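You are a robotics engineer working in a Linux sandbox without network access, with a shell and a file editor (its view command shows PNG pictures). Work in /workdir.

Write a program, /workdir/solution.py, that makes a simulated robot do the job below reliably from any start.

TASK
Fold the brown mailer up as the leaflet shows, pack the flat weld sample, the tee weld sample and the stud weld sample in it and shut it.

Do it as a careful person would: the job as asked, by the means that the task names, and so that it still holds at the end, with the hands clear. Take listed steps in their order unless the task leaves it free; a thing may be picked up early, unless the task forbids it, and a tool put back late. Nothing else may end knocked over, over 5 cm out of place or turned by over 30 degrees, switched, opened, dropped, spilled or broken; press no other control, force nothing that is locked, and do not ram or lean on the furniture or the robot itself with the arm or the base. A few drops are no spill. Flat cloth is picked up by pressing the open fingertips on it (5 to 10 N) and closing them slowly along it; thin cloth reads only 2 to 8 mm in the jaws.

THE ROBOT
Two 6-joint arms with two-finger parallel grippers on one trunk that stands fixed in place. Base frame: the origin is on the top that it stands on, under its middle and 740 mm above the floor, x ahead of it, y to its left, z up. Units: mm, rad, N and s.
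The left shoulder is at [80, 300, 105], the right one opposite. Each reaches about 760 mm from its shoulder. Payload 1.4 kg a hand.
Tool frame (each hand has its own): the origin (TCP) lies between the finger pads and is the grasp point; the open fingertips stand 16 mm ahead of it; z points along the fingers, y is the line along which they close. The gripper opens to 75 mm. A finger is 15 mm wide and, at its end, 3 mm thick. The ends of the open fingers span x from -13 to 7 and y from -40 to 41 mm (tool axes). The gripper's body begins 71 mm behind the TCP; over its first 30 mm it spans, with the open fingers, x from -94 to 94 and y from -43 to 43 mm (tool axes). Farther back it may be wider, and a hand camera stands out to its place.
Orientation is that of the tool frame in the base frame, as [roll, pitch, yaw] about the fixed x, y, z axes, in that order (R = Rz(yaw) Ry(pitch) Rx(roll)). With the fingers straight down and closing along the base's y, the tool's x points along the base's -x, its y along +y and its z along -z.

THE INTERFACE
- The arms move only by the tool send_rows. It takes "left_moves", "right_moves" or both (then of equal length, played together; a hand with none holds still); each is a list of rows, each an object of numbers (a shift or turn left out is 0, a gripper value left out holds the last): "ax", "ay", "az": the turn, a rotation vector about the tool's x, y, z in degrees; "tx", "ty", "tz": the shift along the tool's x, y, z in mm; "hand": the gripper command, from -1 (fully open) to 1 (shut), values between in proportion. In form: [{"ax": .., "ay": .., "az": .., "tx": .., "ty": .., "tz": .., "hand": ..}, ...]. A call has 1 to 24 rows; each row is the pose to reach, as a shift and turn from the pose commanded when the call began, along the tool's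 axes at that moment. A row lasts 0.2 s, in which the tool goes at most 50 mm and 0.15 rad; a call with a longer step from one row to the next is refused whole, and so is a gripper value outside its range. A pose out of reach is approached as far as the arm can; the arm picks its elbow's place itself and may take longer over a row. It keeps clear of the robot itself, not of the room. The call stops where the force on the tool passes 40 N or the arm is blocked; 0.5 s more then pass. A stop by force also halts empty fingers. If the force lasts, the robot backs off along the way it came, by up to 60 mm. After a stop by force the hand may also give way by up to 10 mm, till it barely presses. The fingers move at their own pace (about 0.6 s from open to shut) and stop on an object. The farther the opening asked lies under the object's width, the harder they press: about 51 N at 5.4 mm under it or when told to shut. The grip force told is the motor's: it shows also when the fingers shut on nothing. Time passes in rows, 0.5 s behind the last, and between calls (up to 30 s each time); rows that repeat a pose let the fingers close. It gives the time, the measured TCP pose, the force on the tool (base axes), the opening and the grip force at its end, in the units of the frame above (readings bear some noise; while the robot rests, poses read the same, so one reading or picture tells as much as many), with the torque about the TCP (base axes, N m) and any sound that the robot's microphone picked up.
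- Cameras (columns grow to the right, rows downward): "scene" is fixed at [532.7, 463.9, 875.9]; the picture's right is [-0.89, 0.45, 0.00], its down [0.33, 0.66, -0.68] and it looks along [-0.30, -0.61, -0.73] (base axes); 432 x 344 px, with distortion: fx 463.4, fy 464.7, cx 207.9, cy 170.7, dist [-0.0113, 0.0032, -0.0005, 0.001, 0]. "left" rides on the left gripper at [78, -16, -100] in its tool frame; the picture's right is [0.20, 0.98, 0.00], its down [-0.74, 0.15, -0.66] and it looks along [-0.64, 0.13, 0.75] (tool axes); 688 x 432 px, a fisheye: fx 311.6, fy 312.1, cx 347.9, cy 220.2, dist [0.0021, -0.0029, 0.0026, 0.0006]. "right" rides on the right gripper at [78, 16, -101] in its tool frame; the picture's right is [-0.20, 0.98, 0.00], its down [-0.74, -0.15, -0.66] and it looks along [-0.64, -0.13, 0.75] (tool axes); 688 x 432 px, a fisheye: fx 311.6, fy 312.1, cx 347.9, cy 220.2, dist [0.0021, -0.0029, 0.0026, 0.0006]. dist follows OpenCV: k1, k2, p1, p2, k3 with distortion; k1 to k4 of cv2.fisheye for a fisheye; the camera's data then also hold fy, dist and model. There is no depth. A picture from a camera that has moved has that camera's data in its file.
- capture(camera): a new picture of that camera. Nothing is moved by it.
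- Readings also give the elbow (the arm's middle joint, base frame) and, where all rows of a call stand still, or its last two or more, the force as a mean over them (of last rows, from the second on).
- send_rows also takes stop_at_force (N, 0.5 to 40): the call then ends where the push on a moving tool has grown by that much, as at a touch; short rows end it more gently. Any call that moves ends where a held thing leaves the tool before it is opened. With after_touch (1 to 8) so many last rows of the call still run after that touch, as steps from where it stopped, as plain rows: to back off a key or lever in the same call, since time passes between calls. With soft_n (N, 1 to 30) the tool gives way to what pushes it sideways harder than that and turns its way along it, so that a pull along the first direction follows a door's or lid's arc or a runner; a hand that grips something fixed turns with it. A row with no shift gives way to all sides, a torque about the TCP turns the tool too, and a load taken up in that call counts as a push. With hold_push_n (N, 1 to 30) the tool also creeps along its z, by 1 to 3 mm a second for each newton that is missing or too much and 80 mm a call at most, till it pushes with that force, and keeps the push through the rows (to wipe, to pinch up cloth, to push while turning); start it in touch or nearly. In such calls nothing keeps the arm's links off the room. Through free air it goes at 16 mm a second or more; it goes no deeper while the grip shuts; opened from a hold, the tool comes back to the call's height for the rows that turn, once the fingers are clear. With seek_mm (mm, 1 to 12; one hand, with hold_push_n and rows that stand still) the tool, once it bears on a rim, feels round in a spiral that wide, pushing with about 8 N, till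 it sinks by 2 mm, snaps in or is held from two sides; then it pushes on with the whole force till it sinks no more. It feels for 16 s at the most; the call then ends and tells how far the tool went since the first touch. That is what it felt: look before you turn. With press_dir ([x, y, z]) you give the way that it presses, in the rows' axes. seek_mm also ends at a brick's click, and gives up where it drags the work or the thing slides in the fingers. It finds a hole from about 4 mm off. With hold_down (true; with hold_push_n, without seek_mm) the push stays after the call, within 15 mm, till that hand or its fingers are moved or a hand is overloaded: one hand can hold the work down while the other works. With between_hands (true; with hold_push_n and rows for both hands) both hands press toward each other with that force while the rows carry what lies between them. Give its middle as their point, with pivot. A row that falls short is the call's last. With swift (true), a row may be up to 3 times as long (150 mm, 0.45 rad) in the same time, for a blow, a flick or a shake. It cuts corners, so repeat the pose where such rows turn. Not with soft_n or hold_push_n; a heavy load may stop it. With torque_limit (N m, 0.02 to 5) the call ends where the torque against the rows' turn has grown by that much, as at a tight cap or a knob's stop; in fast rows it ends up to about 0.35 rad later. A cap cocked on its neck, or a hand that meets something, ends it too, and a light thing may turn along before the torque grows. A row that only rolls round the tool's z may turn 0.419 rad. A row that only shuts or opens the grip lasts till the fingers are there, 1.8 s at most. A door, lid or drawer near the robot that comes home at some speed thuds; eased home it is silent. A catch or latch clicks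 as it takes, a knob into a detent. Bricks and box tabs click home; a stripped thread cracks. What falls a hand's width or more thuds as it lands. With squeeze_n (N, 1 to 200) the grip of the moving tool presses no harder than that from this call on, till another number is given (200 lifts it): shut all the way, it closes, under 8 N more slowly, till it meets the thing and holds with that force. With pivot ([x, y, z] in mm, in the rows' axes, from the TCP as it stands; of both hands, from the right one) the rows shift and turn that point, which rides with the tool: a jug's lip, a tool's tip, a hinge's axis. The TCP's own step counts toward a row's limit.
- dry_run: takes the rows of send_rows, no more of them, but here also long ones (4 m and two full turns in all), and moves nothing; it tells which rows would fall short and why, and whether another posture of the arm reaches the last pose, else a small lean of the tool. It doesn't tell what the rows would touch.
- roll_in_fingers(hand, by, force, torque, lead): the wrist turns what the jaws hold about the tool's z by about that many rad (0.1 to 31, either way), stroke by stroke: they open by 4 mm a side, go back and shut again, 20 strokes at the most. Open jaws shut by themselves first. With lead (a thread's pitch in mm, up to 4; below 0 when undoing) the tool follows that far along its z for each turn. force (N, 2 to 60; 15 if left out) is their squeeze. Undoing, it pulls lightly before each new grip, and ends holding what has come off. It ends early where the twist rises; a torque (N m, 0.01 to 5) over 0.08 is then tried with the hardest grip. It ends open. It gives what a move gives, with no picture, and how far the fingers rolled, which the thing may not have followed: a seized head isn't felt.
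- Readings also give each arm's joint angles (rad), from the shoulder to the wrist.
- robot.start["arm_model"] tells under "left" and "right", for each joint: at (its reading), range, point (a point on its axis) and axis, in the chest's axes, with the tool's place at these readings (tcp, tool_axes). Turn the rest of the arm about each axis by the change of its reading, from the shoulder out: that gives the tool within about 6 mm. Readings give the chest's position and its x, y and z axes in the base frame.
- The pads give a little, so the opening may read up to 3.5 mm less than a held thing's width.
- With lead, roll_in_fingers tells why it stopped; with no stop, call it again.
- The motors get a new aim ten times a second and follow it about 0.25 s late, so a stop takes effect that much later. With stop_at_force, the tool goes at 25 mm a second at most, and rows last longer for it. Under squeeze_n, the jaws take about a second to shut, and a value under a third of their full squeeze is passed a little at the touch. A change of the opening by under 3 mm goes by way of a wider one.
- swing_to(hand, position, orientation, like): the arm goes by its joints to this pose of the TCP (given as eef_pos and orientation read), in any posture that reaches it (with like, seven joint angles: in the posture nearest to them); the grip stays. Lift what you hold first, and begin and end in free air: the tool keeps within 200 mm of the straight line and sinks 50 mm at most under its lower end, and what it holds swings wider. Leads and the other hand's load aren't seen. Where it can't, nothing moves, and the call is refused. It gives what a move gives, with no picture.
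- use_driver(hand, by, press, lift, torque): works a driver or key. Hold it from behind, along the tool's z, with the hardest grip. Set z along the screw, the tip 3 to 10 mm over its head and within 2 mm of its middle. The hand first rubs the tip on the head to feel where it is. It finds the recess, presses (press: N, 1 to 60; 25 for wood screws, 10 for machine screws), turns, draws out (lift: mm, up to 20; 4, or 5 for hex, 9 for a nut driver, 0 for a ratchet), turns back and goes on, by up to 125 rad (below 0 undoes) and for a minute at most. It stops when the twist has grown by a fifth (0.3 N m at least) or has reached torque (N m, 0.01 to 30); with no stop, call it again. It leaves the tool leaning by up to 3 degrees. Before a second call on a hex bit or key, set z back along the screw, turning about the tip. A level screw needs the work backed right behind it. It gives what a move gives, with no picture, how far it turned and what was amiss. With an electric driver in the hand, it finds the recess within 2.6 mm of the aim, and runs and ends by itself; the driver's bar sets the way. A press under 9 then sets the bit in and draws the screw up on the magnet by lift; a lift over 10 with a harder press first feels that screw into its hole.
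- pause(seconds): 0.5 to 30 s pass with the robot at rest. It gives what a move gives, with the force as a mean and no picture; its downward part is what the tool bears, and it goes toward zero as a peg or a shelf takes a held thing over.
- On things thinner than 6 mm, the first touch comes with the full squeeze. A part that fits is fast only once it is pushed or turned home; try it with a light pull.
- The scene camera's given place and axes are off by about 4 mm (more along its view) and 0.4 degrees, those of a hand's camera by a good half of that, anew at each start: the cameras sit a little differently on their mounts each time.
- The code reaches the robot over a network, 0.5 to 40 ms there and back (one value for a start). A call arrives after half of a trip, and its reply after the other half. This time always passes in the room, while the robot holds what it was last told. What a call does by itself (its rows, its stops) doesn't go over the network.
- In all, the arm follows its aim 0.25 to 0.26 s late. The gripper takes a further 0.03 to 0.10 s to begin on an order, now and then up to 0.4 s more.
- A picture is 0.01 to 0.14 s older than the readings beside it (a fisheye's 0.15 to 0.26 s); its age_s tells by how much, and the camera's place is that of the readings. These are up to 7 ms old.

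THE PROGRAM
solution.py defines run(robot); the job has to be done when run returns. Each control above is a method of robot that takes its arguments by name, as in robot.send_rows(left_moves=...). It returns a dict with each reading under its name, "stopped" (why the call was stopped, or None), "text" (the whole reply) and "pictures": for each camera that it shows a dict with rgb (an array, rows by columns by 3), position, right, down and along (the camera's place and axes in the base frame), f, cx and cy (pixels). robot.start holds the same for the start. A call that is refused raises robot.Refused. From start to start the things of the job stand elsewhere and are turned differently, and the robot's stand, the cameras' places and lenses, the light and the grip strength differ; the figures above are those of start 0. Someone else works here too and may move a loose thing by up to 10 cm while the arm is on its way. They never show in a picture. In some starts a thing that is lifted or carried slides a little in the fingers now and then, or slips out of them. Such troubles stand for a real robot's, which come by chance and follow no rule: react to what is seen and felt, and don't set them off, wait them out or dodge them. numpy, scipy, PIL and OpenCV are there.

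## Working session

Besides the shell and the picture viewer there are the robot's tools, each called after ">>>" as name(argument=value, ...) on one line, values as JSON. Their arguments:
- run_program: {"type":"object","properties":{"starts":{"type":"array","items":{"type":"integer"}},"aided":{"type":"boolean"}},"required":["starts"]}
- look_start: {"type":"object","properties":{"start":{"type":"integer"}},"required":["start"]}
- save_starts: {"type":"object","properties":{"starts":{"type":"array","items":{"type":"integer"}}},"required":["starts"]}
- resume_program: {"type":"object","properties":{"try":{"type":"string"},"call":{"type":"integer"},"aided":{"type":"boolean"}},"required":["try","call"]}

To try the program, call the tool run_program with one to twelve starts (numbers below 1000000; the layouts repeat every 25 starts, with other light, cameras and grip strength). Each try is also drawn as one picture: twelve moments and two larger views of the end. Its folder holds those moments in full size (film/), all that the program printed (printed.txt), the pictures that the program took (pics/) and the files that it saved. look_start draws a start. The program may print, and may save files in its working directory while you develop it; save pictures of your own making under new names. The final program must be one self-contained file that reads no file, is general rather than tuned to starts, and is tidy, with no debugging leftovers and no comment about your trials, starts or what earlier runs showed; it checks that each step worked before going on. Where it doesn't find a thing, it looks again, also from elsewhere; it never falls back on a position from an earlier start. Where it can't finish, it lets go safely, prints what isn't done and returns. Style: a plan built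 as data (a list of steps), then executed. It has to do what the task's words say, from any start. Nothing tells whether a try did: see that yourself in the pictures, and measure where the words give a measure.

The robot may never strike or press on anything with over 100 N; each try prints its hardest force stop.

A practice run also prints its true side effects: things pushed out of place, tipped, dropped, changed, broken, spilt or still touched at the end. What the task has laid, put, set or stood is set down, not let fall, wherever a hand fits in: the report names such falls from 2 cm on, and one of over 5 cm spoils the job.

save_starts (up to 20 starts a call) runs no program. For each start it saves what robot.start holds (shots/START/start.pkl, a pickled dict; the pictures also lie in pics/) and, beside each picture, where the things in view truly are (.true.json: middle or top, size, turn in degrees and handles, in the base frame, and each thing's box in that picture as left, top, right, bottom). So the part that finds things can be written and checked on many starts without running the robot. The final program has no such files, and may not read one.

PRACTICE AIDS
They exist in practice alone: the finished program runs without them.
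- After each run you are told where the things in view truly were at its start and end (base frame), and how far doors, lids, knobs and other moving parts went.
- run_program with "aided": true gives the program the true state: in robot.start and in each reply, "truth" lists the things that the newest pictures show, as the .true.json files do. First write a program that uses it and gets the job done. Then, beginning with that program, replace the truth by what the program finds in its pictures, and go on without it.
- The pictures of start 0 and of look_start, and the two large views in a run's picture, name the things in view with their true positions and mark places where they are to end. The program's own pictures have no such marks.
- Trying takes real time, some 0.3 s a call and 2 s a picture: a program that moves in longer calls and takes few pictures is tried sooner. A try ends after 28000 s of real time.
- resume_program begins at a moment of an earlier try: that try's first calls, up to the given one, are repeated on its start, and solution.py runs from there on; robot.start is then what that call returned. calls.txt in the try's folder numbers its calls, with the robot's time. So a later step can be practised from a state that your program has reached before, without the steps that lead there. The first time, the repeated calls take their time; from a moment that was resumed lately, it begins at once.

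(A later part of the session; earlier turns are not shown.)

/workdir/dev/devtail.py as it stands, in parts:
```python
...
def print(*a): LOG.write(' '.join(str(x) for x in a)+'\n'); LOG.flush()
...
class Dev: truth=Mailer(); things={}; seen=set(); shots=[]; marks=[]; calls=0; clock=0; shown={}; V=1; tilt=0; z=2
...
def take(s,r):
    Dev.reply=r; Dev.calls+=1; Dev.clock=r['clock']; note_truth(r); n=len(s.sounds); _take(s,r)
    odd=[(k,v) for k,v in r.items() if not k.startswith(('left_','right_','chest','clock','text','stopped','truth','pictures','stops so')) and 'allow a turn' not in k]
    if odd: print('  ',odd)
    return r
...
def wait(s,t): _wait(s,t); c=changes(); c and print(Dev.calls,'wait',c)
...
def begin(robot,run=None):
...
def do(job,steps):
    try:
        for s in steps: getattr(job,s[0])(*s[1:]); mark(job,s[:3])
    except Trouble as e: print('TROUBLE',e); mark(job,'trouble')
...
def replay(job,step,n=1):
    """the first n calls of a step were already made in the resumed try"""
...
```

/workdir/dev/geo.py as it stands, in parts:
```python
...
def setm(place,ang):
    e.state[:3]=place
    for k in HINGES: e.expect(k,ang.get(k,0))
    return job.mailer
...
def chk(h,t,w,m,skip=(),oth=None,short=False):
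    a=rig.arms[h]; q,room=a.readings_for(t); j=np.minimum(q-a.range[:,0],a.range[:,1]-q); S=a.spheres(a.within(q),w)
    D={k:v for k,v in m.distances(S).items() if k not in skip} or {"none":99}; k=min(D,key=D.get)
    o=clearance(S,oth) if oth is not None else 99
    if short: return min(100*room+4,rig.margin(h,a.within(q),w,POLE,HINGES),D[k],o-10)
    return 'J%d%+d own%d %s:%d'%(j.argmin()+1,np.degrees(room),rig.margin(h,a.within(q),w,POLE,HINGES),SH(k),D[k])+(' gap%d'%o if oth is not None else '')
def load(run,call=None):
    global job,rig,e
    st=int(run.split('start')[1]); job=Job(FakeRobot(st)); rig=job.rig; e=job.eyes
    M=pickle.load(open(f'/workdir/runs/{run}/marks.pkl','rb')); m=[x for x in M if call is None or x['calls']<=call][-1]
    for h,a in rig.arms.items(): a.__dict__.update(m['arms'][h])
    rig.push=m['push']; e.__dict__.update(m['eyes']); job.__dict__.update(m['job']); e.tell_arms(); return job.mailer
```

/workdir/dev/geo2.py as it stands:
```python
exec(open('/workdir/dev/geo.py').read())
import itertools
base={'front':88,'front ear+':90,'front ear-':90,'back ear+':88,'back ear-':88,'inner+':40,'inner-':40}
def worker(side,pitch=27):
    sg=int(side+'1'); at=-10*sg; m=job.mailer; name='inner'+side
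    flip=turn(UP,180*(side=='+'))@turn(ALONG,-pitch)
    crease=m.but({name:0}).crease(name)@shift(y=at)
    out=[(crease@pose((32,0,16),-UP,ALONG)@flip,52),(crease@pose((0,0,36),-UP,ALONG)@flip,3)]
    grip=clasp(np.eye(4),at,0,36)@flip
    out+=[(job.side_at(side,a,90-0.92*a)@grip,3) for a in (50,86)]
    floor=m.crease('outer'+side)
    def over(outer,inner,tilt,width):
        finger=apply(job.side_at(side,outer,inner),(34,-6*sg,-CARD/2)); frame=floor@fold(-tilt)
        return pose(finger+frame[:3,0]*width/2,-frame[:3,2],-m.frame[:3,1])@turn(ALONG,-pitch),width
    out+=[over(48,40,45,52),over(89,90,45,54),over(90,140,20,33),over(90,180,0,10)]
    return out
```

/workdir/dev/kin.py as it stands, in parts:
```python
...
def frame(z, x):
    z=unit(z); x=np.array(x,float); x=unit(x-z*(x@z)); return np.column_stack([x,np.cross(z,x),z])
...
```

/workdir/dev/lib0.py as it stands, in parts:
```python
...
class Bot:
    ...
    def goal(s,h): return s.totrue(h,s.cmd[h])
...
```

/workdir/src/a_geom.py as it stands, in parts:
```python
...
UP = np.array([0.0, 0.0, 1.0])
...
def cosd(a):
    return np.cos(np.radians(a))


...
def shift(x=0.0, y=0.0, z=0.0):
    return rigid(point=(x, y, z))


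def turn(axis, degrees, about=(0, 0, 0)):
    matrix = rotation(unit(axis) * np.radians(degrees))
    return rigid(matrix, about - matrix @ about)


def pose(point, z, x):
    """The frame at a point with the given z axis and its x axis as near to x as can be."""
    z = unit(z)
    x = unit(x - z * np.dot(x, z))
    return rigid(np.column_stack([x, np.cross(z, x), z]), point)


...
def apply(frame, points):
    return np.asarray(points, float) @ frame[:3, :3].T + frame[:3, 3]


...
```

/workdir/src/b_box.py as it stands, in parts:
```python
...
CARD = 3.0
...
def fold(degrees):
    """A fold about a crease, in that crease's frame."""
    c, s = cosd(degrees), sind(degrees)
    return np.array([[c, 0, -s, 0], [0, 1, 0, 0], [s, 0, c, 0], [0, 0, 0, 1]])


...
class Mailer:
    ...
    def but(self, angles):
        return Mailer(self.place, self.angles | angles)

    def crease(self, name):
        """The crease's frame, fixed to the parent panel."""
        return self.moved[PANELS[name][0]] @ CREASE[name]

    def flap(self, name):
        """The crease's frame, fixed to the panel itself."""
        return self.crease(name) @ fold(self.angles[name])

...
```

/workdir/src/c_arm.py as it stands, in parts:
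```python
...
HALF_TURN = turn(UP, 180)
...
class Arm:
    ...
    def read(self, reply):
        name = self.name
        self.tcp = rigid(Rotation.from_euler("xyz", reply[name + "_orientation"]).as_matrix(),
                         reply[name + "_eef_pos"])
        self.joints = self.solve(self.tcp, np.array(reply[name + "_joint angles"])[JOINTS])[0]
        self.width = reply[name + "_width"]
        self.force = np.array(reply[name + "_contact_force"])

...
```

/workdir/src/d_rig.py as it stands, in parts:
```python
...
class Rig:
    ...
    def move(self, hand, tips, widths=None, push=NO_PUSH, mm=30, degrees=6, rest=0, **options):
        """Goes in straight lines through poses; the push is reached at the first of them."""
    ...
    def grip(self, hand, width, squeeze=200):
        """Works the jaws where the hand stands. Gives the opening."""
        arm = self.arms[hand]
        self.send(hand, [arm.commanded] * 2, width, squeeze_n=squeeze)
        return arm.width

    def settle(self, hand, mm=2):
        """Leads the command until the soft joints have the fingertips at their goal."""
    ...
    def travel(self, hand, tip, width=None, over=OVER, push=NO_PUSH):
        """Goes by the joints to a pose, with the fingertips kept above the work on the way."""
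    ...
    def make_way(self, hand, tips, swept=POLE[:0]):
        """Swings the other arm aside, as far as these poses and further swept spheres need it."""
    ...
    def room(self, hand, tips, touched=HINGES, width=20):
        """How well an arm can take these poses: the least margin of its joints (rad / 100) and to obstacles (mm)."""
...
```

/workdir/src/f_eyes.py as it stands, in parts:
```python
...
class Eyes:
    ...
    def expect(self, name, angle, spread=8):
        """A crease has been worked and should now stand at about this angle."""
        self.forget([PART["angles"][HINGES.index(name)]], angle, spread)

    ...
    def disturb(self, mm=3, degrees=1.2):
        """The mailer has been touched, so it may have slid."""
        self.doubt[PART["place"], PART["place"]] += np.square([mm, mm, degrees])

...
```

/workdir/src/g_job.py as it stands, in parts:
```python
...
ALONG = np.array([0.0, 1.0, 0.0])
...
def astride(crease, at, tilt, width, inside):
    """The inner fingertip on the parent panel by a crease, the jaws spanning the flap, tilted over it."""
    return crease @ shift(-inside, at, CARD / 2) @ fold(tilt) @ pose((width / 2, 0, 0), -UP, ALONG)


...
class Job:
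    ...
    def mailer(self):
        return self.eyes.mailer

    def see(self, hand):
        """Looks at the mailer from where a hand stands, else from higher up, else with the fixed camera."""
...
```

```bash
cd /workdir; grep -n "inner" runs/034_start15/solution.py | head -8; grep -n '"inner" + side:' runs/03[0-6]_start*/solution.py | cut -c1-170 | sort -u -k2 | head; sed -n '/raise_flap., .front., 80/,/inner+., 3/p' runs/034_start15/log.txt | sed 's/  */ /g' | cut -c1-140 | head -40;  grep -hE "top[+-]=" runs/030*/log.txt | sed 's/  */ /g' | cut -c1-140 | head; tail -20 runs/034_start15/log.txt | sed 's/  */ /g' | cut -c1-140
```

```text
122:                ("inner", "top" + side, 156.2, 0, [(156.2, -49.5), (215.5, -46.5), (215.5, -9), (218.5, -8),
131:# Crease frames: x away from the crease along the flat panel, y along the crease, z out of the inner face.
998:              "inner" + side: (["top" + side, "inner" + side], 59.3, 2, (22, -22))}
1003:    """The inner fingertip on the parent panel by a crease, the jaws spanning the flap, tilted over it."""
1299:    def side_at(self, side, outer, inner):
1300:        """The inner wall's frame, for the outer wall's angle and the fold between the two."""
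1301:        return self.mailer.but({"outer" + side: outer, "top" + side: inner / 2, "inner" + side: inner / 2}).flap("inner" + side)
1305:        rig, name, at = self.rig, "inner" + side, -10 * int(side + "1")
runs/031_start15/solution.py:975:              "inner" + side: (["top" + side, "inner" + side], 59.3, 2, (22, -22))}
runs/035_start15/solution.py:997:              "inner" + side: (["top" + side, "inner" + side], 59.3, 2, [32 * sign], -16 * sign)}
runs/030_start15/solution.py:966:              "inner" + side: (["top" + side, "inner" + side], 66, (22, -22))}
runs/031_start15/solution.py:1234:        return self.mailer.but({"outer" + side: outer, "top" + side: inner / 2, "inner" + side: inner / 2}).flap("inner" + side)
== 85 ('raise_flap', 'front', 80) t=147
89 look l 341/368 d -1,2,0 
92 l 29,-47,43 e -1,-2,1 F 7,5,-1 w2.6 M274,-3,89 
98 look l 165/209 d -1,3,0 
102 l 192,-19,1 e 2,-1,0 F -2,0,24 w67.7 outer+=0 
103 l 186,-23,1 e 3,-1,0 F -1,0,23 w55.4 M274,2,90 
104 l 181,-20,13 e 2,-2,0 F 10,0,24 w53.8 M267,0,87 fe+=-17 inner+=22 
106 l 186,-17,18 e -5,-9,-6 F 8,0,27 w39.3 M251,-4,81 front=80 fe+=-13 top+=-4 inner+=3 
108 l 197,-10,24 e 0,-9,-1 F -1,-6,20 w74.2 M239,-3,76 front=75 
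109 l 198,-11,39 e -2,-3,-7 F 0,-2,-2 w74.9 top+=-1 inner+=8 
112 look l FAILED 20/163 d 35,4,13 front:89/75 inner+:17/8 
115 look l FAILED 9/133 d 35,4,13 front:89/75 inner+:17/8 
TROUBLE the mailer isn't where it was
== 115 trouble t=189
235 r 176,-21,12 e -1,1,-3 F 7,1,15 w61.8 M252,-101,74 top+=7 inner+=15 
236 r 183,-20,14 e -1,1,-3 F 1,1,18 w74.2 top+=1 inner+=-1 
246 r 174,-23,12 e 1,-1,-4 F 7,1,15 w63.4 M252,-111,75 top+=10 inner+=11 
247 r 179,-23,14 e 2,-1,-3 F 1,0,17 w73.9 top+=1 inner+=-1 
256 r 176,-23,12 e 0,0,-4 F 7,1,16 w60.8 M251,-117,76 top+=7 inner+=14 
257 r 182,-23,14 e 2,0,-3 F 2,1,16 w74.2 top+=1 inner+=-1 
266 r 173,-23,12 e 3,-1,-4 F 7,0,15 w59.2 M249,-126,77 top+=5 inner+=16 
267 r 182,-22,14 e 3,-1,-2 F 2,0,15 w73.6 M249,-128,77 top+=0 inner+=1 
276 r 177,-22,12 e 0,-1,-4 F 6,1,14 w61.8 M247,-138,78 top+=6 inner+=15 
277 r 183,-22,14 e 1,-1,-3 F 1,0,16 w74.2 top+=1 inner+=2 
78 l 28,-18,20 e -1,-3,7 F 2,2,13 w4.0 t3z4 front=144 back=3 fe+=-10 fe-=-10 
79 wait t3z4 front=148 fe+=-27 fe-=-27
80 l 32,-32,40 e -2,-15,0 F -1,2,4 w2.6 M298,226,101 t2z5 front=94 back=0 be+=2 fe+=-13 outer+=2 fe-=-13 
81 l 28,-42,40 e -1,-2,-2 F -1,-4,2 w50.5 M288,228,101 front=88 
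85 look l 308/356 d 0,2,0 
== 85 ('raise_flap', 'front', 55) t=147
== 85 ('raise_flap', 'front', 80) t=147
89 look l 341/368 d -1,2,0 
92 l 29,-47,43 e -1,-2,1 F 7,5,-1 w2.6 M274,-3,89 
98 look l 165/209 d -1,3,0 
102 l 192,-19,1 e 2,-1,0 F -2,0,24 w67.7 outer+=0 
103 l 186,-23,1 e 3,-1,0 F -1,0,23 w55.4 M274,2,90 
104 l 181,-20,13 e 2,-2,0 F 10,0,24 w53.8 M267,0,87 fe+=-17 inner+=22 
106 l 186,-17,18 e -5,-9,-6 F 8,0,27 w39.3 M251,-4,81 front=80 fe+=-13 top+=-4 inner+=3 
108 l 197,-10,24 e 0,-9,-1 F -1,-6,20 w74.2 M239,-3,76 front=75 
109 l 198,-11,39 e -2,-3,-7 F 0,-2,-2 w74.9 top+=-1 inner+=8 
112 look l FAILED 20/163 d 35,4,13 front:89/75 inner+:17/8 
115 look l FAILED 9/133 d 35,4,13 front:89/75 inner+:17/8 
TROUBLE the mailer isn't where it was
== 115 trouble t=189
```

```bash
cd /workdir
cat > /tmp/e1.py <<'E'
def ang(tag,side='-'):
    a=Dev.truth.angles; print('#',tag,'outer %.0f top %.1f inner %.1f'%(a['outer'+side],a['top'+side],a['inner'+side]),'M',np.round(Dev.truth.place,1),'grip',Dev.reply['left_finger_force'])
def roll2(self,hand,side,r=13,F=9):
    rig=self.rig; floor=self.mailer.crease('outer'+side); out=floor[:3,0]; sg=int(side+'1')
    def over(outer,top,inner,tilt,gap):
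        m=self.mailer.but({'outer'+side:outer,'top'+side:top,'inner'+side:inner})
        P=apply(m.flap('inner'+side),(r,-6*sg,-CARD/2)); frame=floor@fold(-tilt)
        w=(gap+CARD/2-(P-floor[:3,3])@out)/cosd(tilt) if outer==90 else 30
        return pose(P+frame[:3,0]*w/2+2.4*frame[:3,2],-frame[:3,2],-self.mailer.frame[:3,1])@turn(ALONG,-26),w
    o=self.mailer.angles['outer'+side]; print('# outer',o)
    first=shift(*(22*out))@over(o,1,35,45,0)[0]
    rig.travel(hand,first,30,over=first[2,3]+30); rig.settle(hand)
    rig.move(hand,[over(a,1,i,45,0)[0] for a,i in((o,35),(65,38),(80,42),(89,48))],mm=10,rest=1); ang('up')
    for t,i,tilt,gap,fi,fd in((8,70,45,8,F/2,4),(25,75,42,4,F,8),(45,80,30,1,F,8),(60,85,20,-1,F/2,10),(75,88,10,-1,3,10),(90,90,0,-1.5,3,12)):
        tip,w=over(90,t,i,tilt,gap); rig.move(hand,[tip],w,push=-fi*out-fd*UP,degrees=4,rest=2); ang((t,i))
    rig.grip(hand,0); ang('shut'); rig.wait(3)
    rig.move(hand,[tip],push=-28*UP,rest=2); ang('down')
    rig.grip(hand,0,18); ang('light'); rig.move(hand,[shift(z=-4)@tip],push=-28*UP,rest=2); ang('down')
    rig.move(hand,[tip]); rig.grip(hand,30); ang('open')
    rig.move(hand,[rig.arms[hand].goal@shift(z=-70)]); ang('away'); self.eyes.take(hand)
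Job.roll2=roll2
def run(robot):
    job=begin(robot,'038_start15'); Dev.V=2
    do(job,[('roll2','left','-')])
E
dev/mk2 < /tmp/e1.py; dev/fake2 15 038_start15 396 2>&1 | tail -3; grep -n "^39[5-7] " runs/038_start15/calls.txt; python3 -c "
import pickle
print([(m['calls'],m['clock'],m['label']) for m in pickle.load(open('/workdir/runs/038_start15/marks.pkl','rb'))])"
```

```text
# open outer 49 top 1.4 inner 35.0 M [ 263.  -13. -128.] grip 0
# away outer 49 top 1.4 inner 35.0 M [ 263.  -13. -128.] grip 0
415 ('roll2', 'left', '-') t=737 pics=1 {'gap': 35, 'pole': 179, 'table': 56, 'short': 0}
395:395 711.5 s pause
396:396 711.5 s capture
397:397 714.2 s send_rows
[(352, 633.8, None), (364, 654.5, None), (371, 668.0, ('drag', (268, -20, 232))), (375, 673.1, None), (381, 683.2, ('hold_back', 'right', '+')), (385, 687.1, None), (396, 711.5, None), (396, 711.5, ('hoist', 'left', '-')), (408, 737.3, None), (408, 737.3, ('roll_in', 'left', '-')), (412, 741.5, ('unpin', 'right')), (417, 749.0, None), (420, 751.4, None), (420, 751.4, 'trouble')]
```

>>> resume_program(try="038_start15", call=396, aided=true)

```text
start 15: the program ran to its end; ended at 741 s after 21 calls; force stops 2, the hardest at 50 N; side effects: post box right back ear is still touched; post box left inner is still touched; picture: runs/039_start15/film.png
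truly, at the start (base frame, mm): brown mailer middle [292.0, 229.0, 2.0], turned 105.0 degrees; flat weld sample middle [313.0, 585.0, 9.0], turned 17.0 degrees; brown mailer inside top [288.0, 228.0, 3.0], turned 105.0 degrees; tee weld sample middle [203.0, 625.0, 9.0], turned -74.0 degrees; stud weld sample middle [-4.0, 506.0, 11.0], turned -16.0 degrees; brown mailer front wall middle [371.0, 251.0, 2.0], turned to 0.0 degrees (shut 90.0, open 0.0); brown mailer right front ear middle [342.0, 354.0, 2.0], turned to -0.0 degrees (shut 90.0, open 0.0); brown mailer right outer wall middle [261.0, 344.0, 2.0], turned to -0.0 degrees (shut 90.0, open 0.0); brown mailer left front ear middle [398.0, 147.0, 2.0], turned to -0.0 degrees (shut 90.0, open 0.0); brown mailer right wall top middle [252.0, 377.0, 2.0], turned to -0.0 degrees (shut 90.0, open 0.0); brown mailer right inner wall middle [243.0, 408.0, 2.0], turned to -0.0 degrees (shut 90.0, open 0.0); brown mailer left outer wall middle [324.0, 114.0, 2.0], turned to -0.0 degrees (shut 90.0, open 0.0); brown mailer back wall middle [213.0, 207.0, 2.0], turned to -0.0 degrees (shut 90.0, open 0.0); brown mailer right back ear middle [186.0, 312.0, 2.0], turned to 0.0 degrees (shut 90.0, open 0.0); brown mailer left wall top middle [333.0, 82.0, 2.0], turned to -0.0 degrees (shut 90.0, open 0.0); brown mailer left back ear middle [243.0, 104.0, 2.0], turned to 0.0 degrees (shut 90.0, open 0.0)
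truly, at the end (base frame, mm): brown mailer middle [252.0, -17.0, 2.0], turned -122.0 degrees; flat weld sample middle [313.0, 585.0, 9.0], turned 17.0 degrees; brown mailer inside top [255.0, -19.0, 3.0], turned -122.0 degrees; tee weld sample middle [203.0, 625.0, 9.0], turned -74.0 degrees; brown mailer right back ear middle [231.0, -106.0, 31.0], turned to 84.8 degrees (shut 90.0, open 0.0); brown mailer left inner wall middle [310.0, 76.0, 96.0], turned to 10.4 degrees (shut 90.0, open 0.0); brown mailer right front ear middle [182.0, -73.0, 31.0], turned to 90.9 degrees (shut 90.0, open 0.0); brown mailer right outer wall middle [189.0, -118.0, 2.0], turned to 0.7 degrees (shut 90.0, open 0.0); brown mailer left wall top middle [308.0, 74.0, 63.0], turned to 2.4 degrees (shut 90.0, open 0.0); brown mailer right lid wing middle [245.0, -129.0, 113.0], turned to 1.2 degrees (shut 90.0, open 0.0); brown mailer right wall top middle [171.0, -146.0, 2.0], turned to 0.7 degrees (shut 90.0, open 0.0); brown mailer left lid wing middle [350.0, 39.0, 112.0], turned to 0.7 degrees (shut 90.0, open 0.0); brown mailer left front ear middle [271.0, 71.0, 31.0], turned to 91.6 degrees (shut 90.0, open 0.0); brown mailer left outer wall middle [303.0, 66.0, 31.0], turned to 73.5 degrees (shut 90.0, open 0.0); brown mailer right inner wall middle [157.0, -169.0, 21.0], turned to 38.2 degrees (shut 90.0, open 0.0); brown mailer back wall middle [296.0, -44.0, 32.0], turned to 89.2 degrees (shut 90.0, open 0.0)
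truly, parts that move: brown mailer front wall turns from 90 (shut) to 0 (open) degrees: 0 at the start, 0 to 89.8 on the way, 88.2 at the end; brown mailer right front ear turns from 90 (shut) to 0 (open) degrees: -0 at the start, -0 to 91.1 on the way, 90.9 at the end; brown mailer right outer wall turns from 90 (shut) to 0 (open) degrees: -0 at the start, -0 to 1.6 on the way, 0.7 at the end; brown mailer left front ear turns from 90 (shut) to 0 (open) degrees: -0 at the start, -0 to 92.1 on the way, 91.6 at the end; brown mailer right wall top turns from 90 (shut) to 0 (open) degrees: -0 at the start, -0 to 0.8 on the way, 0.7 at the end; brown mailer right inner wall turns from 90 (shut) to 0 (open) degrees: -0 at the start, -0 to 38.2 on the way, 38.2 at the end; brown mailer left outer wall turns from 90 (shut) to 0 (open) degrees: -0 at the start, -1 to 90.5 on the way, 73.5 at the end; brown mailer back wall turns from 90 (shut) to 0 (open) degrees: -0 at the start, -0 to 89.2 on the way, 89.2 at the end
```

```bash
cd /workdir; dev/s 50 | grep -v arm_model
```

```text
--- 039_start15
# outer 48.10804285998121
397 l -170,-8,86 e -3,-2,-3 F 4,-4,-2 w30.4 outer-=37 inner-=27 
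398 l -169,-8,56 e 1,-2,1 F 0,0,3 w30.4 outer-=20 top-=2 inner-=46 
399 l -169,-11,56 e 0,1,0 F 0,-1,4 w30.4 
400 l -92,-9,70 e 0,1,-1 F -3,2,2 w30.4 outer-=77 top-=-2 inner-=-7 
# up outer 77 top -2.3 inner -6.6 M [ 264. -13. -128.] grip 0.2
401 l -89,-3,64 e 4,-7,-3 F 2,-4,0 w32.0 M261,-13,-126 outer-=84 top-=-4 inner-=-24 
# (8, 70) outer 84 top -4.4 inner -23.8 M [ 261. -13. -126.] grip 0.2
402 l -87,1,60 e 8,-13,-3 F -8,3,3 w29.0 M258,-13,-125 be+=81 outer-=90 inner-=-27 
# (25, 75) outer 90 top -5.2 inner -26.7 M [ 258. -13. -125.] grip 1.2
403 l -90,8,58 e 11,-17,-1 F -10,3,8 w21.8 M253,-16,-122 be+=84 be-=92 top-=0 
# (45, 80) outer 90 top 0.1 inner -26.1 M [ 253. -16. -122.] grip 1.3
404 l -90,8,56 e 7,-17,-2 F -9,-1,17 w17.2 top-=3 inner-=-20 
# (60, 85) outer 90 top 3.4 inner -20.3 M [ 253. -16. -122.] grip 6.7
406 l -91,7,54 e 9,-16,0 F -6,-3,24 w12.9 
406 l -91,7,54 e 9,-16,0 F -6,-3,24 w12.9 
# (75, 88) outer 90 top 5.1 inner -18.7 M [ 253. -17. -122.] grip 0.1
407 l -93,7,52 e 8,-16,-2 F -5,-4,27 w7.9 top-=6 inner-=-7 
# (90, 90) outer 90 top 5.9 inner -7.3 M [ 253. -17. -122.] grip 1.5
408 l -93,7,52 e 6,-15,-2 F -4,-5,27 w3.3 top-=-3 inner-=1 
# shut outer 90 top -2.7 inner 1.0 M [ 253. -17. -122.] grip 54.9
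410 l -93,8,52 e 6,-13,4 F -2,-3,19 w3.0 STOP stopped in row 5 (left hand): the force on the tool passed its limit at 44 N (the readings
# down outer 90 top -3.7 inner 2.9 M [ 252. -17. -122.] grip 54.8
411 l -87,-5,56 e 0,0,0 F 0,-3,18 w3.0 
# light outer 90 top -3.8 inner 2.8 M [ 252. -17. -122.] grip 18.1
412 l -93,8,48 e 6,-12,8 F -2,-4,19 w3.0 STOP stopped in row 6 (left hand): the force on the tool passed its limit at 50 N (the readings
# down outer 90 top -3.7 inner 2.8 M [ 252. -17. -122.] grip 18.0
413 l -93,8,52 e 4,-13,0 F -1,-5,29 w3.3 
414 l -93,8,52 e -7,-13,-3 F -4,-7,22 w31.4 top-=2 inner-=-29 
# open outer 90 top 2.4 inner -28.7 M [ 252. -17. -122.] grip 6.1
415 l -96,-22,115 e -1,1,-7 F -1,0,-3 w30.4 outer-=74 inner-=10 
# away outer 74 top 2.6 inner 10.5 M [ 252. -17. -122.] grip 0.2
== 417 ('roll2', 'left', '-') t=741
```

```bash
cd /workdir; sed -i 's/over=first\[2,3\]+30/over=135/' /tmp/e1.py; dev/mk2 < /tmp/e1.py
```

```text
(no output)
```

>>> resume_program(try="038_start15", call=396, aided=true)

```text
start 15: the program ran to its end; ended at 745 s after 25 calls; force stops 0; side effects: post box right back ear is still touched; picture: runs/040_start15/film.png
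truly, at the start (base frame, mm): brown mailer middle [292.0, 229.0, 2.0], turned 105.0 degrees; flat weld sample middle [313.0, 585.0, 9.0], turned 17.0 degrees; brown mailer inside top [288.0, 228.0, 3.0], turned 105.0 degrees; tee weld sample middle [203.0, 625.0, 9.0], turned -74.0 degrees; stud weld sample middle [-4.0, 506.0, 11.0], turned -16.0 degrees; brown mailer front wall middle [371.0, 251.0, 2.0], turned to 0.0 degrees (shut 90.0, open 0.0); brown mailer right front ear middle [342.0, 354.0, 2.0], turned to -0.0 degrees (shut 90.0, open 0.0); brown mailer right outer wall middle [261.0, 344.0, 2.0], turned to -0.0 degrees (shut 90.0, open 0.0); brown mailer left front ear middle [398.0, 147.0, 2.0], turned to -0.0 degrees (shut 90.0, open 0.0); brown mailer right wall top middle [252.0, 377.0, 2.0], turned to -0.0 degrees (shut 90.0, open 0.0); brown mailer right inner wall middle [243.0, 408.0, 2.0], turned to -0.0 degrees (shut 90.0, open 0.0); brown mailer left outer wall middle [324.0, 114.0, 2.0], turned to -0.0 degrees (shut 90.0, open 0.0); brown mailer back wall middle [213.0, 207.0, 2.0], turned to -0.0 degrees (shut 90.0, open 0.0); brown mailer right back ear middle [186.0, 312.0, 2.0], turned to 0.0 degrees (shut 90.0, open 0.0); brown mailer left wall top middle [333.0, 82.0, 2.0], turned to -0.0 degrees (shut 90.0, open 0.0); brown mailer left back ear middle [243.0, 104.0, 2.0], turned to 0.0 degrees (shut 90.0, open 0.0)
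truly, at the end (base frame, mm): brown mailer middle [256.0, -18.0, 2.0], turned -126.0 degrees; flat weld sample middle [313.0, 585.0, 9.0], turned 17.0 degrees; brown mailer inside top [259.0, -21.0, 3.0], turned -126.0 degrees; tee weld sample middle [203.0, 625.0, 9.0], turned -74.0 degrees; brown mailer right back ear middle [228.0, -107.0, 31.0], turned to 82.2 degrees (shut 90.0, open 0.0); brown mailer right front ear middle [182.0, -70.0, 31.0], turned to 90.9 degrees (shut 90.0, open 0.0); brown mailer right outer wall middle [186.0, -115.0, 2.0], turned to 0.6 degrees (shut 90.0, open 0.0); brown mailer left inner wall middle [314.0, 63.0, 68.0], turned to 79.1 degrees (shut 90.0, open 0.0); brown mailer right lid wing middle [243.0, -131.0, 112.0], turned to 1.2 degrees (shut 90.0, open 0.0); brown mailer right wall top middle [166.0, -143.0, 2.0], turned to 0.7 degrees (shut 90.0, open 0.0); brown mailer left wall top middle [329.0, 84.0, 53.0], turned to 26.5 degrees (shut 90.0, open 0.0); brown mailer left lid wing middle [357.0, 31.0, 113.0], turned to 4.8 degrees (shut 90.0, open 0.0); brown mailer right inner wall middle [151.0, -164.0, 21.0], turned to 38.2 degrees (shut 90.0, open 0.0); brown mailer left front ear middle [281.0, 68.0, 31.0], turned to 88.7 degrees (shut 90.0, open 0.0); brown mailer back wall middle [298.0, -49.0, 32.0], turned to 88.7 degrees (shut 90.0, open 0.0); brown mailer left outer wall middle [318.0, 69.0, 26.0], turned to 51.9 degrees (shut 90.0, open 0.0)
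truly, parts that move: brown mailer front wall turns from 90 (shut) to 0 (open) degrees: 0 at the start, 0 to 88.2 on the way, 88.2 at the end; brown mailer right front ear turns from 90 (shut) to 0 (open) degrees: -0 at the start, -0 to 91 on the way, 90.9 at the end; brown mailer right outer wall turns from 90 (shut) to 0 (open) degrees: -0 at the start, -0 to 0.9 on the way, 0.6 at the end; brown mailer left front ear turns from 90 (shut) to 0 (open) degrees: -0 at the start, -0 to 91.5 on the way, 88.7 at the end; brown mailer right wall top turns from 90 (shut) to 0 (open) degrees: -0 at the start, -0 to 0.7 on the way, 0.7 at the end; brown mailer right inner wall turns from 90 (shut) to 0 (open) degrees: -0 at the start, -0 to 38.2 on the way, 38.2 at the end; brown mailer left outer wall turns from 90 (shut) to 0 (open) degrees: -0 at the start, -0 to 90.6 on the way, 51.9 at the end; brown mailer back wall turns from 90 (shut) to 0 (open) degrees: -0 at the start, -0 to 89 on the way, 88.7 at the end
```

```bash
cd /workdir; dev/s 50 | grep -v arm_model
```

```text
--- 040_start15
# outer 48.10804285998121
397 l -170,-8,135 e -3,0,-4 F 4,-4,-3 w30.4 
398 l -170,-8,56 e 2,-4,1 F 0,-1,2 w30.4 
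399 l -170,-8,56 e -1,1,-2 F 0,1,1 w30.4 
400 l -170,-8,56 e -1,2,-1 F 5,-4,0 w30.4 
401 l -170,-8,56 e 0,1,1 F 5,-4,0 w30.4 
402 l -92,-8,70 e 0,-1,0 F -6,5,1 w30.4 outer-=90 top-=3 inner-=39 
# up outer 90 top 3.2 inner 39.3 M [ 263. -13. -128.] grip 0.1
403 l -90,0,64 e 5,-7,0 F -6,2,4 w32.3 M259,-13,-125 be+=81 top-=11 inner-=65 
# (8, 70) outer 90 top 10.9 inner 65.4 M [ 259. -13. -125.] grip 0.3
404 l -91,9,60 e 10,-15,1 F -2,-3,2 w27.1 M253,-14,-122 be+=84 inner-=84 
# (25, 75) outer 90 top 12.2 inner 84.0 M [ 253. -14. -122.] grip 3.8
407 l -96,15,58 e 16,-18,2 F -5,0,3 w21.8 M248,-20,-119 be+=88 wing-=-2 inner-=103 
407 l -96,15,58 e 16,-18,2 F -5,0,3 w21.8 
407 l -96,15,58 e 16,-18,2 F -5,0,3 w21.8 
# (45, 80) outer 90 top 10.4 inner 103.2 M [ 248. -20. -119.] grip 2.1
408 l -96,14,56 e 12,-17,-2 F -6,-2,7 w16.2 fe-=89 inner-=133 
# (60, 85) outer 89 top 9.3 inner 132.9 M [ 247. -20. -120.] grip 3.0
410 l -95,3,54 e 13,-11,-2 F 0,-2,2 w13.9 M252,-21,-124 be+=85 wing-=4 inner-=142 
410 l -95,3,54 e 13,-11,-2 F 0,-2,2 w13.9 
# (75, 88) outer 90 top 9.1 inner 141.8 M [ 252. -21. -124.] grip 20.8
411 l -97,4,52 e 14,-12,-3 F -3,-2,9 w11.6 top-=29 inner-=133 
# (90, 90) outer 90 top 29.3 inner 133.4 M [ 252. -21. -123.] grip 28.8
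412 l -97,3,52 e 14,-12,-3 F -1,-2,9 w10.2 top-=34 
# shut outer 91 top 33.7 inner 132.6 M [ 252. -21. -124.] grip 55.5
413 wait top-=43 inner-=129
414 l -96,3,52 e 10,-17,-8 F 3,5,21 w8.9 top-=47 inner-=127 
# down outer 90 top 46.8 inner 126.9 M [ 252. -20. -124.] grip 55.1
415 l -96,3,52 e 10,-17,-8 F 2,5,20 w9.2 top-=49 inner-=125 
# light outer 90 top 49.0 inner 124.8 M [ 252. -20. -124.] grip 19.5
416 l -96,3,48 e 9,-17,-7 F 4,5,22 w9.2 
# down outer 90 top 50.9 inner 123.7 M [ 252. -20. -124.] grip 19.0
417 l -92,0,52 e 7,-6,-2 F 1,0,-1 w9.2 M255,-18,-125 be+=83 top-=52 
418 l -92,-1,52 e 6,-5,-1 F 1,-2,-3 w30.4 outer-=87 top-=34 inner-=109 
# open outer 87 top 34.0 inner 109.4 M [ 255. -18. -126.] grip 0.4
419 l -93,-33,115 e 4,2,-2 F -1,1,-3 w30.0 top-=26 inner-=79 
# away outer 87 top 26.5 inner 79.1 M [ 256. -18. -126.] grip 0.0
== 421 ('roll2', 'left', '-') t=745
```

```bash
cd /workdir
cat > /tmp/e1.py <<'E'
def ang(tag,side):
    a=Dev.truth.angles; print('#',tag,'outer %.0f top %.1f inner %.1f'%(a['outer'+side],a['top'+side],a['inner'+side]))
def R(self,hand,side,inside,sq,dn):
    rig=self.rig; arm=rig.arms[hand]; sg=int(side+'1'); at=20*sg; name='inner'+side
    flip=turn(ALONG,0)
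    def cr(): return self.mailer.but({'top'+side:0}).crease('top'+side)@shift(y=at)
    ways={0:[astride(cr(),0,t,w,inside) for t,w in((0,70),(35,5))]}
    flip=np.eye(4) if (astride(cr(),0,0,70,6)[:3,0]@self.mailer.frame[:3,1])<0 else HALF_TURN
    print('# room',rig.room(hand,[t@flip for t in ways[0]]))
    rig.make_way(hand,[t@flip for t in ways[0]])
    rig.travel(hand,shift(z=80)@ways[0][0]@flip,75); self.see(hand)
    crease=cr(); angle=self.mailer.angles[name]+self.mailer.angles['top'+side]
    def pos(tilt,w,ins=inside): return astride(crease,0,tilt,w,ins)@flip
    opening=min(75,inside+6.9+59.3*cosd(angle)+9); down=-dn*UP
    rig.move(hand,[shift(z=10)@pos(-2,opening)],opening,rest=1); rig.settle(hand)
    rig.move(hand,[shift(z=3)@pos(-2,opening)],mm=8)
    rig.move(hand,[pos(2,opening)],push=down,mm=4,rest=1); ang('pinned',side)
    ws=np.linspace(opening,inside+8,11)[1:]
    rig.move(hand,[pos(4,w) for w in ws],ws-4,push=down,rest=2,squeeze_n=14); ang('closed',side)
    rig.grip(hand,0,sq); ang('squeezed',side)
    for tilt in (12,20,28,36):
        rig.move(hand,[pos(tilt,arm.width,max(1.5,min(inside,arm.width-8)))],push=down,degrees=3,rest=1); ang(tilt,side)
    rig.grip(hand,0); ang('full',side)
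    rig.move(hand,[pos(40,arm.width,1.5)],push=down,degrees=3,rest=1); ang(40,side)
    rig.wait(14); ang('held',side)
    rig.move(hand,[pos(15,arm.width,1.5)],push=down/2,degrees=5,rest=1); rig.grip(hand,30); ang('open',side)
    rig.move(hand,[arm.goal@shift(z=-85)]); ang('away',side)
    self.eyes.expect('top'+side,Dev.truth.angles['top'+side],3); self.eyes.expect(name,Dev.truth.angles[name],3); self.eyes.disturb(5,2); self.see(hand)
Job.R=R
def run(robot):
    job=begin(robot,'036_start15'); Dev.V=2; replay(job,('drag',(275,-15,103),15))
    do(job,[('R','left','+',6,25,20),('R','right','-',9,35,25)])
E
dev/mk2 < /tmp/e1.py; sed 's/; replay(job.*//' /tmp/e1.py | dev/mk2; dev/fake2 15 036_start15 347 2>&1 | grep -v "outer"; dev/mk2 < /tmp/e1.py
```

```text
# room -99
366 ('R', 'left', '+') t=667 pics=2 {'gap': 95, 'pole': 112, 'table': -12, 'short': 0}
# room -99
386 ('R', 'right', '-') t=713 pics=4 {'gap': 217, 'pole': 116, 'table': -17, 'short': 0}
```

```bash
cd /workdir; cat > /tmp/g3.py <<'E'
exec(open('/workdir/dev/geo2.py').read())
for ears in (90,-12):
  m=setm((270,0,90),{'front':88,'front ear+':ears,'front ear-':ears}); rig.mailer=m
  for side,hand in (('+','left'),('-','right')):
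    sg=int(side+'1')
    for at,lean in ((36,16),(36,26),(36,34)):
        cr=m.crease('top'+side)@shift(y=at*sg)
        flip=turn(ALONG,-lean*sg)@(np.eye(4) if sg>0 else HALF_TURN)
        print(ears,side,at,lean,[chk(hand,astride(cr,0,t,w,3)@flip,w,m) for t,w in((0,70),(35,3),(45,3),(52,3))])
E
python3 /tmp/g3.py
```

```text
90 + 36 16 ['J3+28 own53 front:43', 'J4+18 own52 fe+:9', 'J4+9 own38 fe+:-1', 'J4+2 own28 fe+:-1']
90 + 36 26 ['J3+27 own50 fe+:49', 'J4+23 own48 fe+:16', 'J4+13 own35 fe+:11', 'J4+6 own25 fe+:12']
90 + 36 34 ['J3+22 own47 fe+:56', 'J4+27 own33 fe+:23', 'J4+17 own26 fe+:23', 'J4+10 own21 fe+:23']
90 - 36 16 ['J3+28 own54 front:43', 'J4+18 own52 fe-:9', 'J4+9 own38 fe-:-1', 'J4+2 own28 fe-:-1']
90 - 36 26 ['J3+28 own51 fe-:49', 'J4+23 own48 fe-:16', 'J4+13 own35 fe-:11', 'J4+6 own25 fe-:12']
90 - 36 34 ['J3+22 own48 fe-:56', 'J4+27 own33 fe-:23', 'J4+17 own26 fe-:23', 'J4+10 own21 fe-:23']
-12 + 36 16 ['J3+28 own53 front:43', 'J4+18 own52 front:22', 'J4+9 own38 front:19', 'J4+2 own28 front:19']
-12 + 36 26 ['J3+27 own50 front:62', 'J4+23 own48 front:42', 'J4+13 own35 front:39', 'J4+6 own25 front:39']
-12 + 36 34 ['J3+22 own47 front:76', 'J4+27 own33 front:58', 'J4+17 own26 front:55', 'J4+10 own21 front:55']
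-12 - 36 16 ['J3+28 own54 front:43', 'J4+18 own52 front:22', 'J4+9 own38 front:19', 'J4+2 own28 front:19']
-12 - 36 26 ['J3+28 own51 front:62', 'J4+23 own48 front:42', 'J4+13 own35 front:39', 'J4+6 own25 front:39']
-12 - 36 34 ['J3+22 own48 front:76', 'J4+27 own33 front:58', 'J4+17 own26 front:55', 'J4+10 own21 front:55']
```

```bash
cd /workdir; python3 - <<'E'
s=open('/tmp/e1.py').read()
s=s.replace("at=20*sg","at=30*sg").replace("    flip=np.eye(4) if (astride(cr(),0,0,70,6)[:3,0]@self.mailer.frame[:3,1])<0 else HALF_TURN\n","    flip=shift(z=-2.2)@turn(ALONG,-24*sg)@(np.eye(4) if sg>0 else HALF_TURN)\n")
open('/tmp/e1.py','w').write(s)
E
sed 's/; replay(job.*//' /tmp/e1.py | dev/mk2; dev/fake2 15 036_start15 347 2>&1 | grep -v "outer"; dev/mk2 < /tmp/e1.py
```

```text
# room 47.296236057982455
366 ('R', 'left', '+') t=667 pics=2 {'gap': 95, 'pole': 66, 'table': -9, 'short': 0}
# room 47.84934576787931
385 ('R', 'right', '-') t=705 pics=4 {'gap': 214, 'pole': 70, 'table': -14, 'short': 0}
```

>>> resume_program(try="036_start15", call=348, aided=true)

```text
start 15: the program ran to its end; ended at 716 s after 45 calls; force stops 0; side effects: none; picture: runs/041_start15/film.png
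truly, at the start (base frame, mm): brown mailer middle [292.0, 229.0, 2.0], turned 105.0 degrees; flat weld sample middle [313.0, 585.0, 9.0], turned 17.0 degrees; brown mailer inside top [288.0, 228.0, 3.0], turned 105.0 degrees; tee weld sample middle [203.0, 625.0, 9.0], turned -74.0 degrees; stud weld sample middle [-4.0, 506.0, 11.0], turned -16.0 degrees; brown mailer front wall middle [371.0, 251.0, 2.0], turned to 0.0 degrees (shut 90.0, open 0.0); brown mailer right front ear middle [342.0, 354.0, 2.0], turned to -0.0 degrees (shut 90.0, open 0.0); brown mailer right outer wall middle [261.0, 344.0, 2.0], turned to -0.0 degrees (shut 90.0, open 0.0); brown mailer left front ear middle [398.0, 147.0, 2.0], turned to -0.0 degrees (shut 90.0, open 0.0); brown mailer right wall top middle [252.0, 377.0, 2.0], turned to -0.0 degrees (shut 90.0, open 0.0); brown mailer right inner wall middle [243.0, 408.0, 2.0], turned to -0.0 degrees (shut 90.0, open 0.0); brown mailer left outer wall middle [324.0, 114.0, 2.0], turned to -0.0 degrees (shut 90.0, open 0.0); brown mailer back wall middle [213.0, 207.0, 2.0], turned to -0.0 degrees (shut 90.0, open 0.0); brown mailer right back ear middle [186.0, 312.0, 2.0], turned to 0.0 degrees (shut 90.0, open 0.0); brown mailer left wall top middle [333.0, 82.0, 2.0], turned to -0.0 degrees (shut 90.0, open 0.0); brown mailer left back ear middle [243.0, 104.0, 2.0], turned to 0.0 degrees (shut 90.0, open 0.0)
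truly, at the end (base frame, mm): brown mailer middle [258.0, -2.0, 2.0], turned 90.0 degrees; flat weld sample middle [313.0, 585.0, 9.0], turned 17.0 degrees; brown mailer inside top [254.0, -2.0, 3.0], turned 90.0 degrees; tee weld sample middle [203.0, 625.0, 9.0], turned -74.0 degrees; brown mailer left inner wall middle [259.0, -166.0, 33.0], turned to 56.5 degrees (shut 90.0, open 0.0); brown mailer left back ear middle [178.0, -87.0, 24.0], turned to 89.6 degrees (shut 90.0, open 0.0); brown mailer left wall top middle [259.0, -155.0, 3.0], turned to 16.4 degrees (shut 90.0, open 0.0); brown mailer left outer wall middle [258.0, -121.0, 2.0], turned to 0.7 degrees (shut 90.0, open 0.0); brown mailer left front ear middle [289.0, -86.0, 32.0], turned to 91.3 degrees (shut 90.0, open 0.0); brown mailer left lid wing middle [96.0, -102.0, 2.0], turned to 1.0 degrees (shut 90.0, open 0.0); brown mailer back wall middle [176.0, -2.0, 2.0], turned to -0.0 degrees (shut 90.0, open 0.0); brown mailer front wall middle [311.0, -2.0, 32.0], turned to 86.9 degrees (shut 90.0, open 0.0); brown mailer lid middle [95.0, -3.0, 2.0], turned to 0.0 degrees (shut 90.0, open 0.0); brown mailer right inner wall middle [257.0, 163.0, 32.0], turned to 53.4 degrees (shut 90.0, open 0.0); brown mailer right wall top middle [257.0, 151.0, 3.0], turned to 18.4 degrees (shut 90.0, open 0.0); brown mailer right back ear middle [177.0, 83.0, 24.0], turned to 89.8 degrees (shut 90.0, open 0.0)
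truly, parts that move: brown mailer front wall turns from 90 (shut) to 0 (open) degrees: 0 at the start, 0 to 87 on the way, 86.9 at the end; brown mailer right front ear turns from 90 (shut) to 0 (open) degrees: -0 at the start, -0 to 91.1 on the way, 90.9 at the end; brown mailer right outer wall turns from 90 (shut) to 0 (open) degrees: -0 at the start, -0.9 to 5.1 on the way, 0.6 at the end; brown mailer left front ear turns from 90 (shut) to 0 (open) degrees: -0 at the start, -0 to 91.6 on the way, 91.3 at the end; brown mailer right wall top turns from 90 (shut) to 0 (open) degrees: -0 at the start, -0 to 36.1 on the way, 18.4 at the end; brown mailer right inner wall turns from 90 (shut) to 0 (open) degrees: -0 at the start, -0 to 96.3 on the way, 53.4 at the end; brown mailer left outer wall turns from 90 (shut) to 0 (open) degrees: -0 at the start, -0.3 to 4.8 on the way, 0.7 at the end; brown mailer back wall turns from 90 (shut) to 0 (open) degrees: -0 at the start, -0 to 0.8 on the way, -0 at the end
```

```bash
cd /workdir; dev/s 90 | grep -v arm_model
```

```text
--- 041_start15
348 r -82,-22,130 e 5,-4,2 F 0,0,-3 w24.1 
# sync [1. 0.4]
# sync [6.5 1.8]
# room 47.296236057982455
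349 r -318,-53,140 e -1,0,1 F -1,-5,2 w24.1 
350 l 179,31,90 e -3,0,-1 F -1,-3,2 w74.6 
351 l 179,31,85 e 1,2,-2 F -2,-3,3 w74.6 
353 look l 236/281 d 0,2,0 top+:-2/1 inner+:41/38 
354 l 179,31,14 e 1,2,0 F -3,-1,2 w67.7 
355 l 179,31,7 e 2,2,1 F -1,1,3 w67.7 
356 l 179,31,6 e 1,7,-4 F 5,-2,17 w67.3 
# pinned outer -0 top 1.0 inner 38.2
357 l 151,31,6 e 1,7,-4 F 2,-1,18 w11.6 top+=12 inner+=83 
# closed outer -0 top 11.5 inner 83.0
358 l 152,31,6 e 4,7,-3 F 2,0,19 w2.3 top+=5 inner+=89 
# squeezed outer -0 top 5.2 inner 88.8
359 l 151,31,5 e 3,5,-2 F 4,-2,22 w2.3 top+=10 inner+=93 
# 12 outer -0 top 10.4 inner 92.6
360 l 150,31,6 e 2,4,-1 F 3,-2,24 w2.3 top+=15 inner+=96 
# 20 outer -0 top 15.2 inner 95.5
361 l 150,31,6 e 2,3,-1 F 3,0,27 w2.3 top+=22 
# 28 outer -0 top 22.3 inner 96.3
362 l 150,31,6 e 0,4,-1 F 7,-4,30 w2.6 be+=93 top+=35 inner+=90 
# 36 outer 1 top 35.4 inner 90.2
363 l 150,30,6 e 0,3,-1 F 6,-2,32 w2.3 
# full outer 1 top 35.4 inner 90.3
364 l 149,30,5 e 1,4,2 F 7,-1,37 w2.3 be+=96 outer+=5 
# 40 outer 5 top 35.7 inner 89.9
# held outer 5 top 36.1 inner 89.4
366 l 151,29,5 e 4,4,0 F -2,-1,15 w2.0 M274,-7,90 be+=90 outer+=-0 top+=13 inner+=94 
367 l 151,29,5 e 14,4,4 F 1,1,21 w29.4 inner+=70 
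# open outer -1 top 11.5 inner 70.5
368 l 158,51,80 e -7,-1,-3 F 1,-1,-2 w30.0 M265,-33,91 top+=19 inner+=54 
# away outer 1 top 18.6 inner 54.0
370 look l 258/303 d -1,1,0 
== 370 ('R', 'left', '+') t=673
# room 21.95908783588071
371 l 158,51,130 e -6,-2,-2 F 0,0,-1 w30.0 
372 l 355,-70,140 e 2,5,-3 F -1,4,-3 w30.0 
373 r -175,31,90 e 2,7,2 F 0,-1,2 w74.9 
374 r -175,31,85 e 3,3,2 F 2,-1,3 w74.9 
376 look r 261/301 d 0,0,0 
377 r -176,30,14 e 0,1,1 F 1,1,3 w74.9 
378 r -176,30,7 e 0,1,1 F 0,0,3 w74.9 
379 r -176,30,7 e 0,11,-5 F -5,-2,18 w74.6 
# pinned outer -0 top 0.9 inner 35.8
380 r -148,30,6 e -4,10,-4 F -2,-2,16 w26.4 top-=10 inner-=75 
# closed outer -0 top 10.4 inner 74.7
381 r -149,28,6 e -6,11,-4 F -4,-2,16 w2.3 top-=2 inner-=94 
# squeezed outer -0 top 2.3 inner 93.7
382 r -149,31,5 e -4,9,-3 F -4,0,19 w2.3 top-=6 inner-=97 
# 12 outer -0 top 6.1 inner 97.2
383 r -149,31,6 e -3,8,-2 F -5,-2,21 w2.3 top-=11 inner-=100 
# 20 outer -0 top 11.3 inner 100.3
384 r -148,29,6 e -2,8,-2 F -8,0,22 w2.3 top-=18 
# 28 outer -0 top 18.1 inner 101.9
385 r -148,29,6 e 0,8,-1 F -13,-2,30 w2.6 be-=92 top-=31 inner-=96 
# 36 outer 1 top 30.9 inner 95.5
386 r -148,29,6 e 0,8,-1 F -10,-2,31 w2.6 
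# full outer 1 top 30.9 inner 95.5
387 r -149,29,6 e 0,8,1 F -9,-1,36 w2.6 M264,-31,91 be-=96 outer-=5 
# 40 outer 5 top 32.0 inner 94.3
# held outer 5 top 32.5 inner 93.7
389 r -150,29,5 e -3,8,0 F 2,-2,10 w2.0 be-=90 outer-=-0 top-=15 inner-=92 
390 r -152,29,5 e -10,8,2 F -2,0,14 w29.7 M264,-29,91 top-=12 inner-=71 
# open outer -0 top 12.5 inner 70.6
391 r -160,55,80 e 5,0,0 F -2,-1,-3 w30.0 M258,-2,90 top-=16 inner-=56 
# away outer 1 top 16.4 inner 56.5
393 look r 271/322 d -1,2,0 
== 393 ('R', 'right', '-') t=716
```

```bash
cd /workdir; cp /tmp/e1.py dev/expR.py; cat > /tmp/e1.py <<'E'
def ang(tag,side):
    a=Dev.truth.angles; print('#',tag,'outer %.0f top %.1f inner %.1f'%(a['outer'+side],a['top'+side],a['inner'+side]))
def roll2(self,hand,side,r=18):
    rig=self.rig; floor=self.mailer.crease('outer'+side); out=floor[:3,0]; sg=int(side+'1')
    def over(outer,top,inner,tilt,gap):
        m=self.mailer.but({'outer'+side:outer,'top'+side:top,'inner'+side:inner})
        P=apply(m.flap('inner'+side),(r,-6*sg,-CARD/2)); frame=floor@fold(-tilt)
        w=(gap+CARD/2-(P-floor[:3,3])@out)/cosd(tilt) if outer==90 else 36
        return pose(P+frame[:3,0]*w/2+2.4*frame[:3,2],-frame[:3,2],-self.mailer.frame[:3,1])@turn(ALONG,-26),w
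    a=self.mailer.angles; o=a['outer'+side]; s=a['top'+side]+a['inner'+side]; print('# outer',o,s)
    first=shift(*(22*out))@over(o,15,s-15,45,0)[0]
    rig.travel(hand,first,36,over=135); rig.settle(hand)
    rig.move(hand,[over(a,15,i,45,0)[0] for a,i in((o,s-15),(65,45),(80,48),(89,52))],mm=10,rest=1); ang('up',side)
    for t,i,tilt,gap in((25,62,45,3),(35,70,42,0),(48,75,33,0),(60,80,24,0),(72,84,15,0),(82,87,7,0),(90,90,0,-1)):
        tip,w=over(90,t,i,tilt,gap); rig.move(hand,[tip],w,push=-2*out-(5 if t>50 else 2)*UP,degrees=4,rest=1); ang((t,i),side)
    rig.grip(hand,0,20); ang('shut',side); rig.wait(3); ang('wait',side)
    rig.move(hand,[tip],push=-20*UP,rest=2); ang('down',side)
    rig.move(hand,[tip]); rig.grip(hand,30); ang('open',side)
    rig.move(hand,[rig.arms[hand].goal@shift(z=-70)]); ang('away',side)
    for n in('outer','top','inner'): self.eyes.expect(n+side,Dev.truth.angles[n+side],3)
    self.eyes.disturb(); self.see(hand)
Job.roll2=roll2
def run(robot):
    job=begin(robot,'041_start15'); Dev.V=1
    do(job,[('drag',(268,-20,232)),('hold_back','right','+'),('hoist','left','-'),('roll2','left','-')])
E
dev/mk2 < /tmp/e1.py;  dev/fake2 15 041_start15 393 2>&1 | grep -v "outer"; tail -2 runs/041_start15/calls.txt
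```

```text
413 ('drag', (268, -20, 232)) t=748 pics=2 {'gap': 117, 'pole': 106, 'table': 72, 'short': 0}
420 ('hold_back', 'right', '+') t=761 pics=3 {'gap': 147, 'pole': 42, 'table': 21, 'short': 0}
431 ('hoist', 'left', '-') t=779 pics=5 {'gap': 44, 'pole': 188, 'table': 65, 'short': 0}
447 ('roll2', 'left', '-') t=802 pics=6 {'gap': 41, 'pole': 181, 'table': 59, 'short': 0}
392 715.8 s pause
393 715.8 s capture
```

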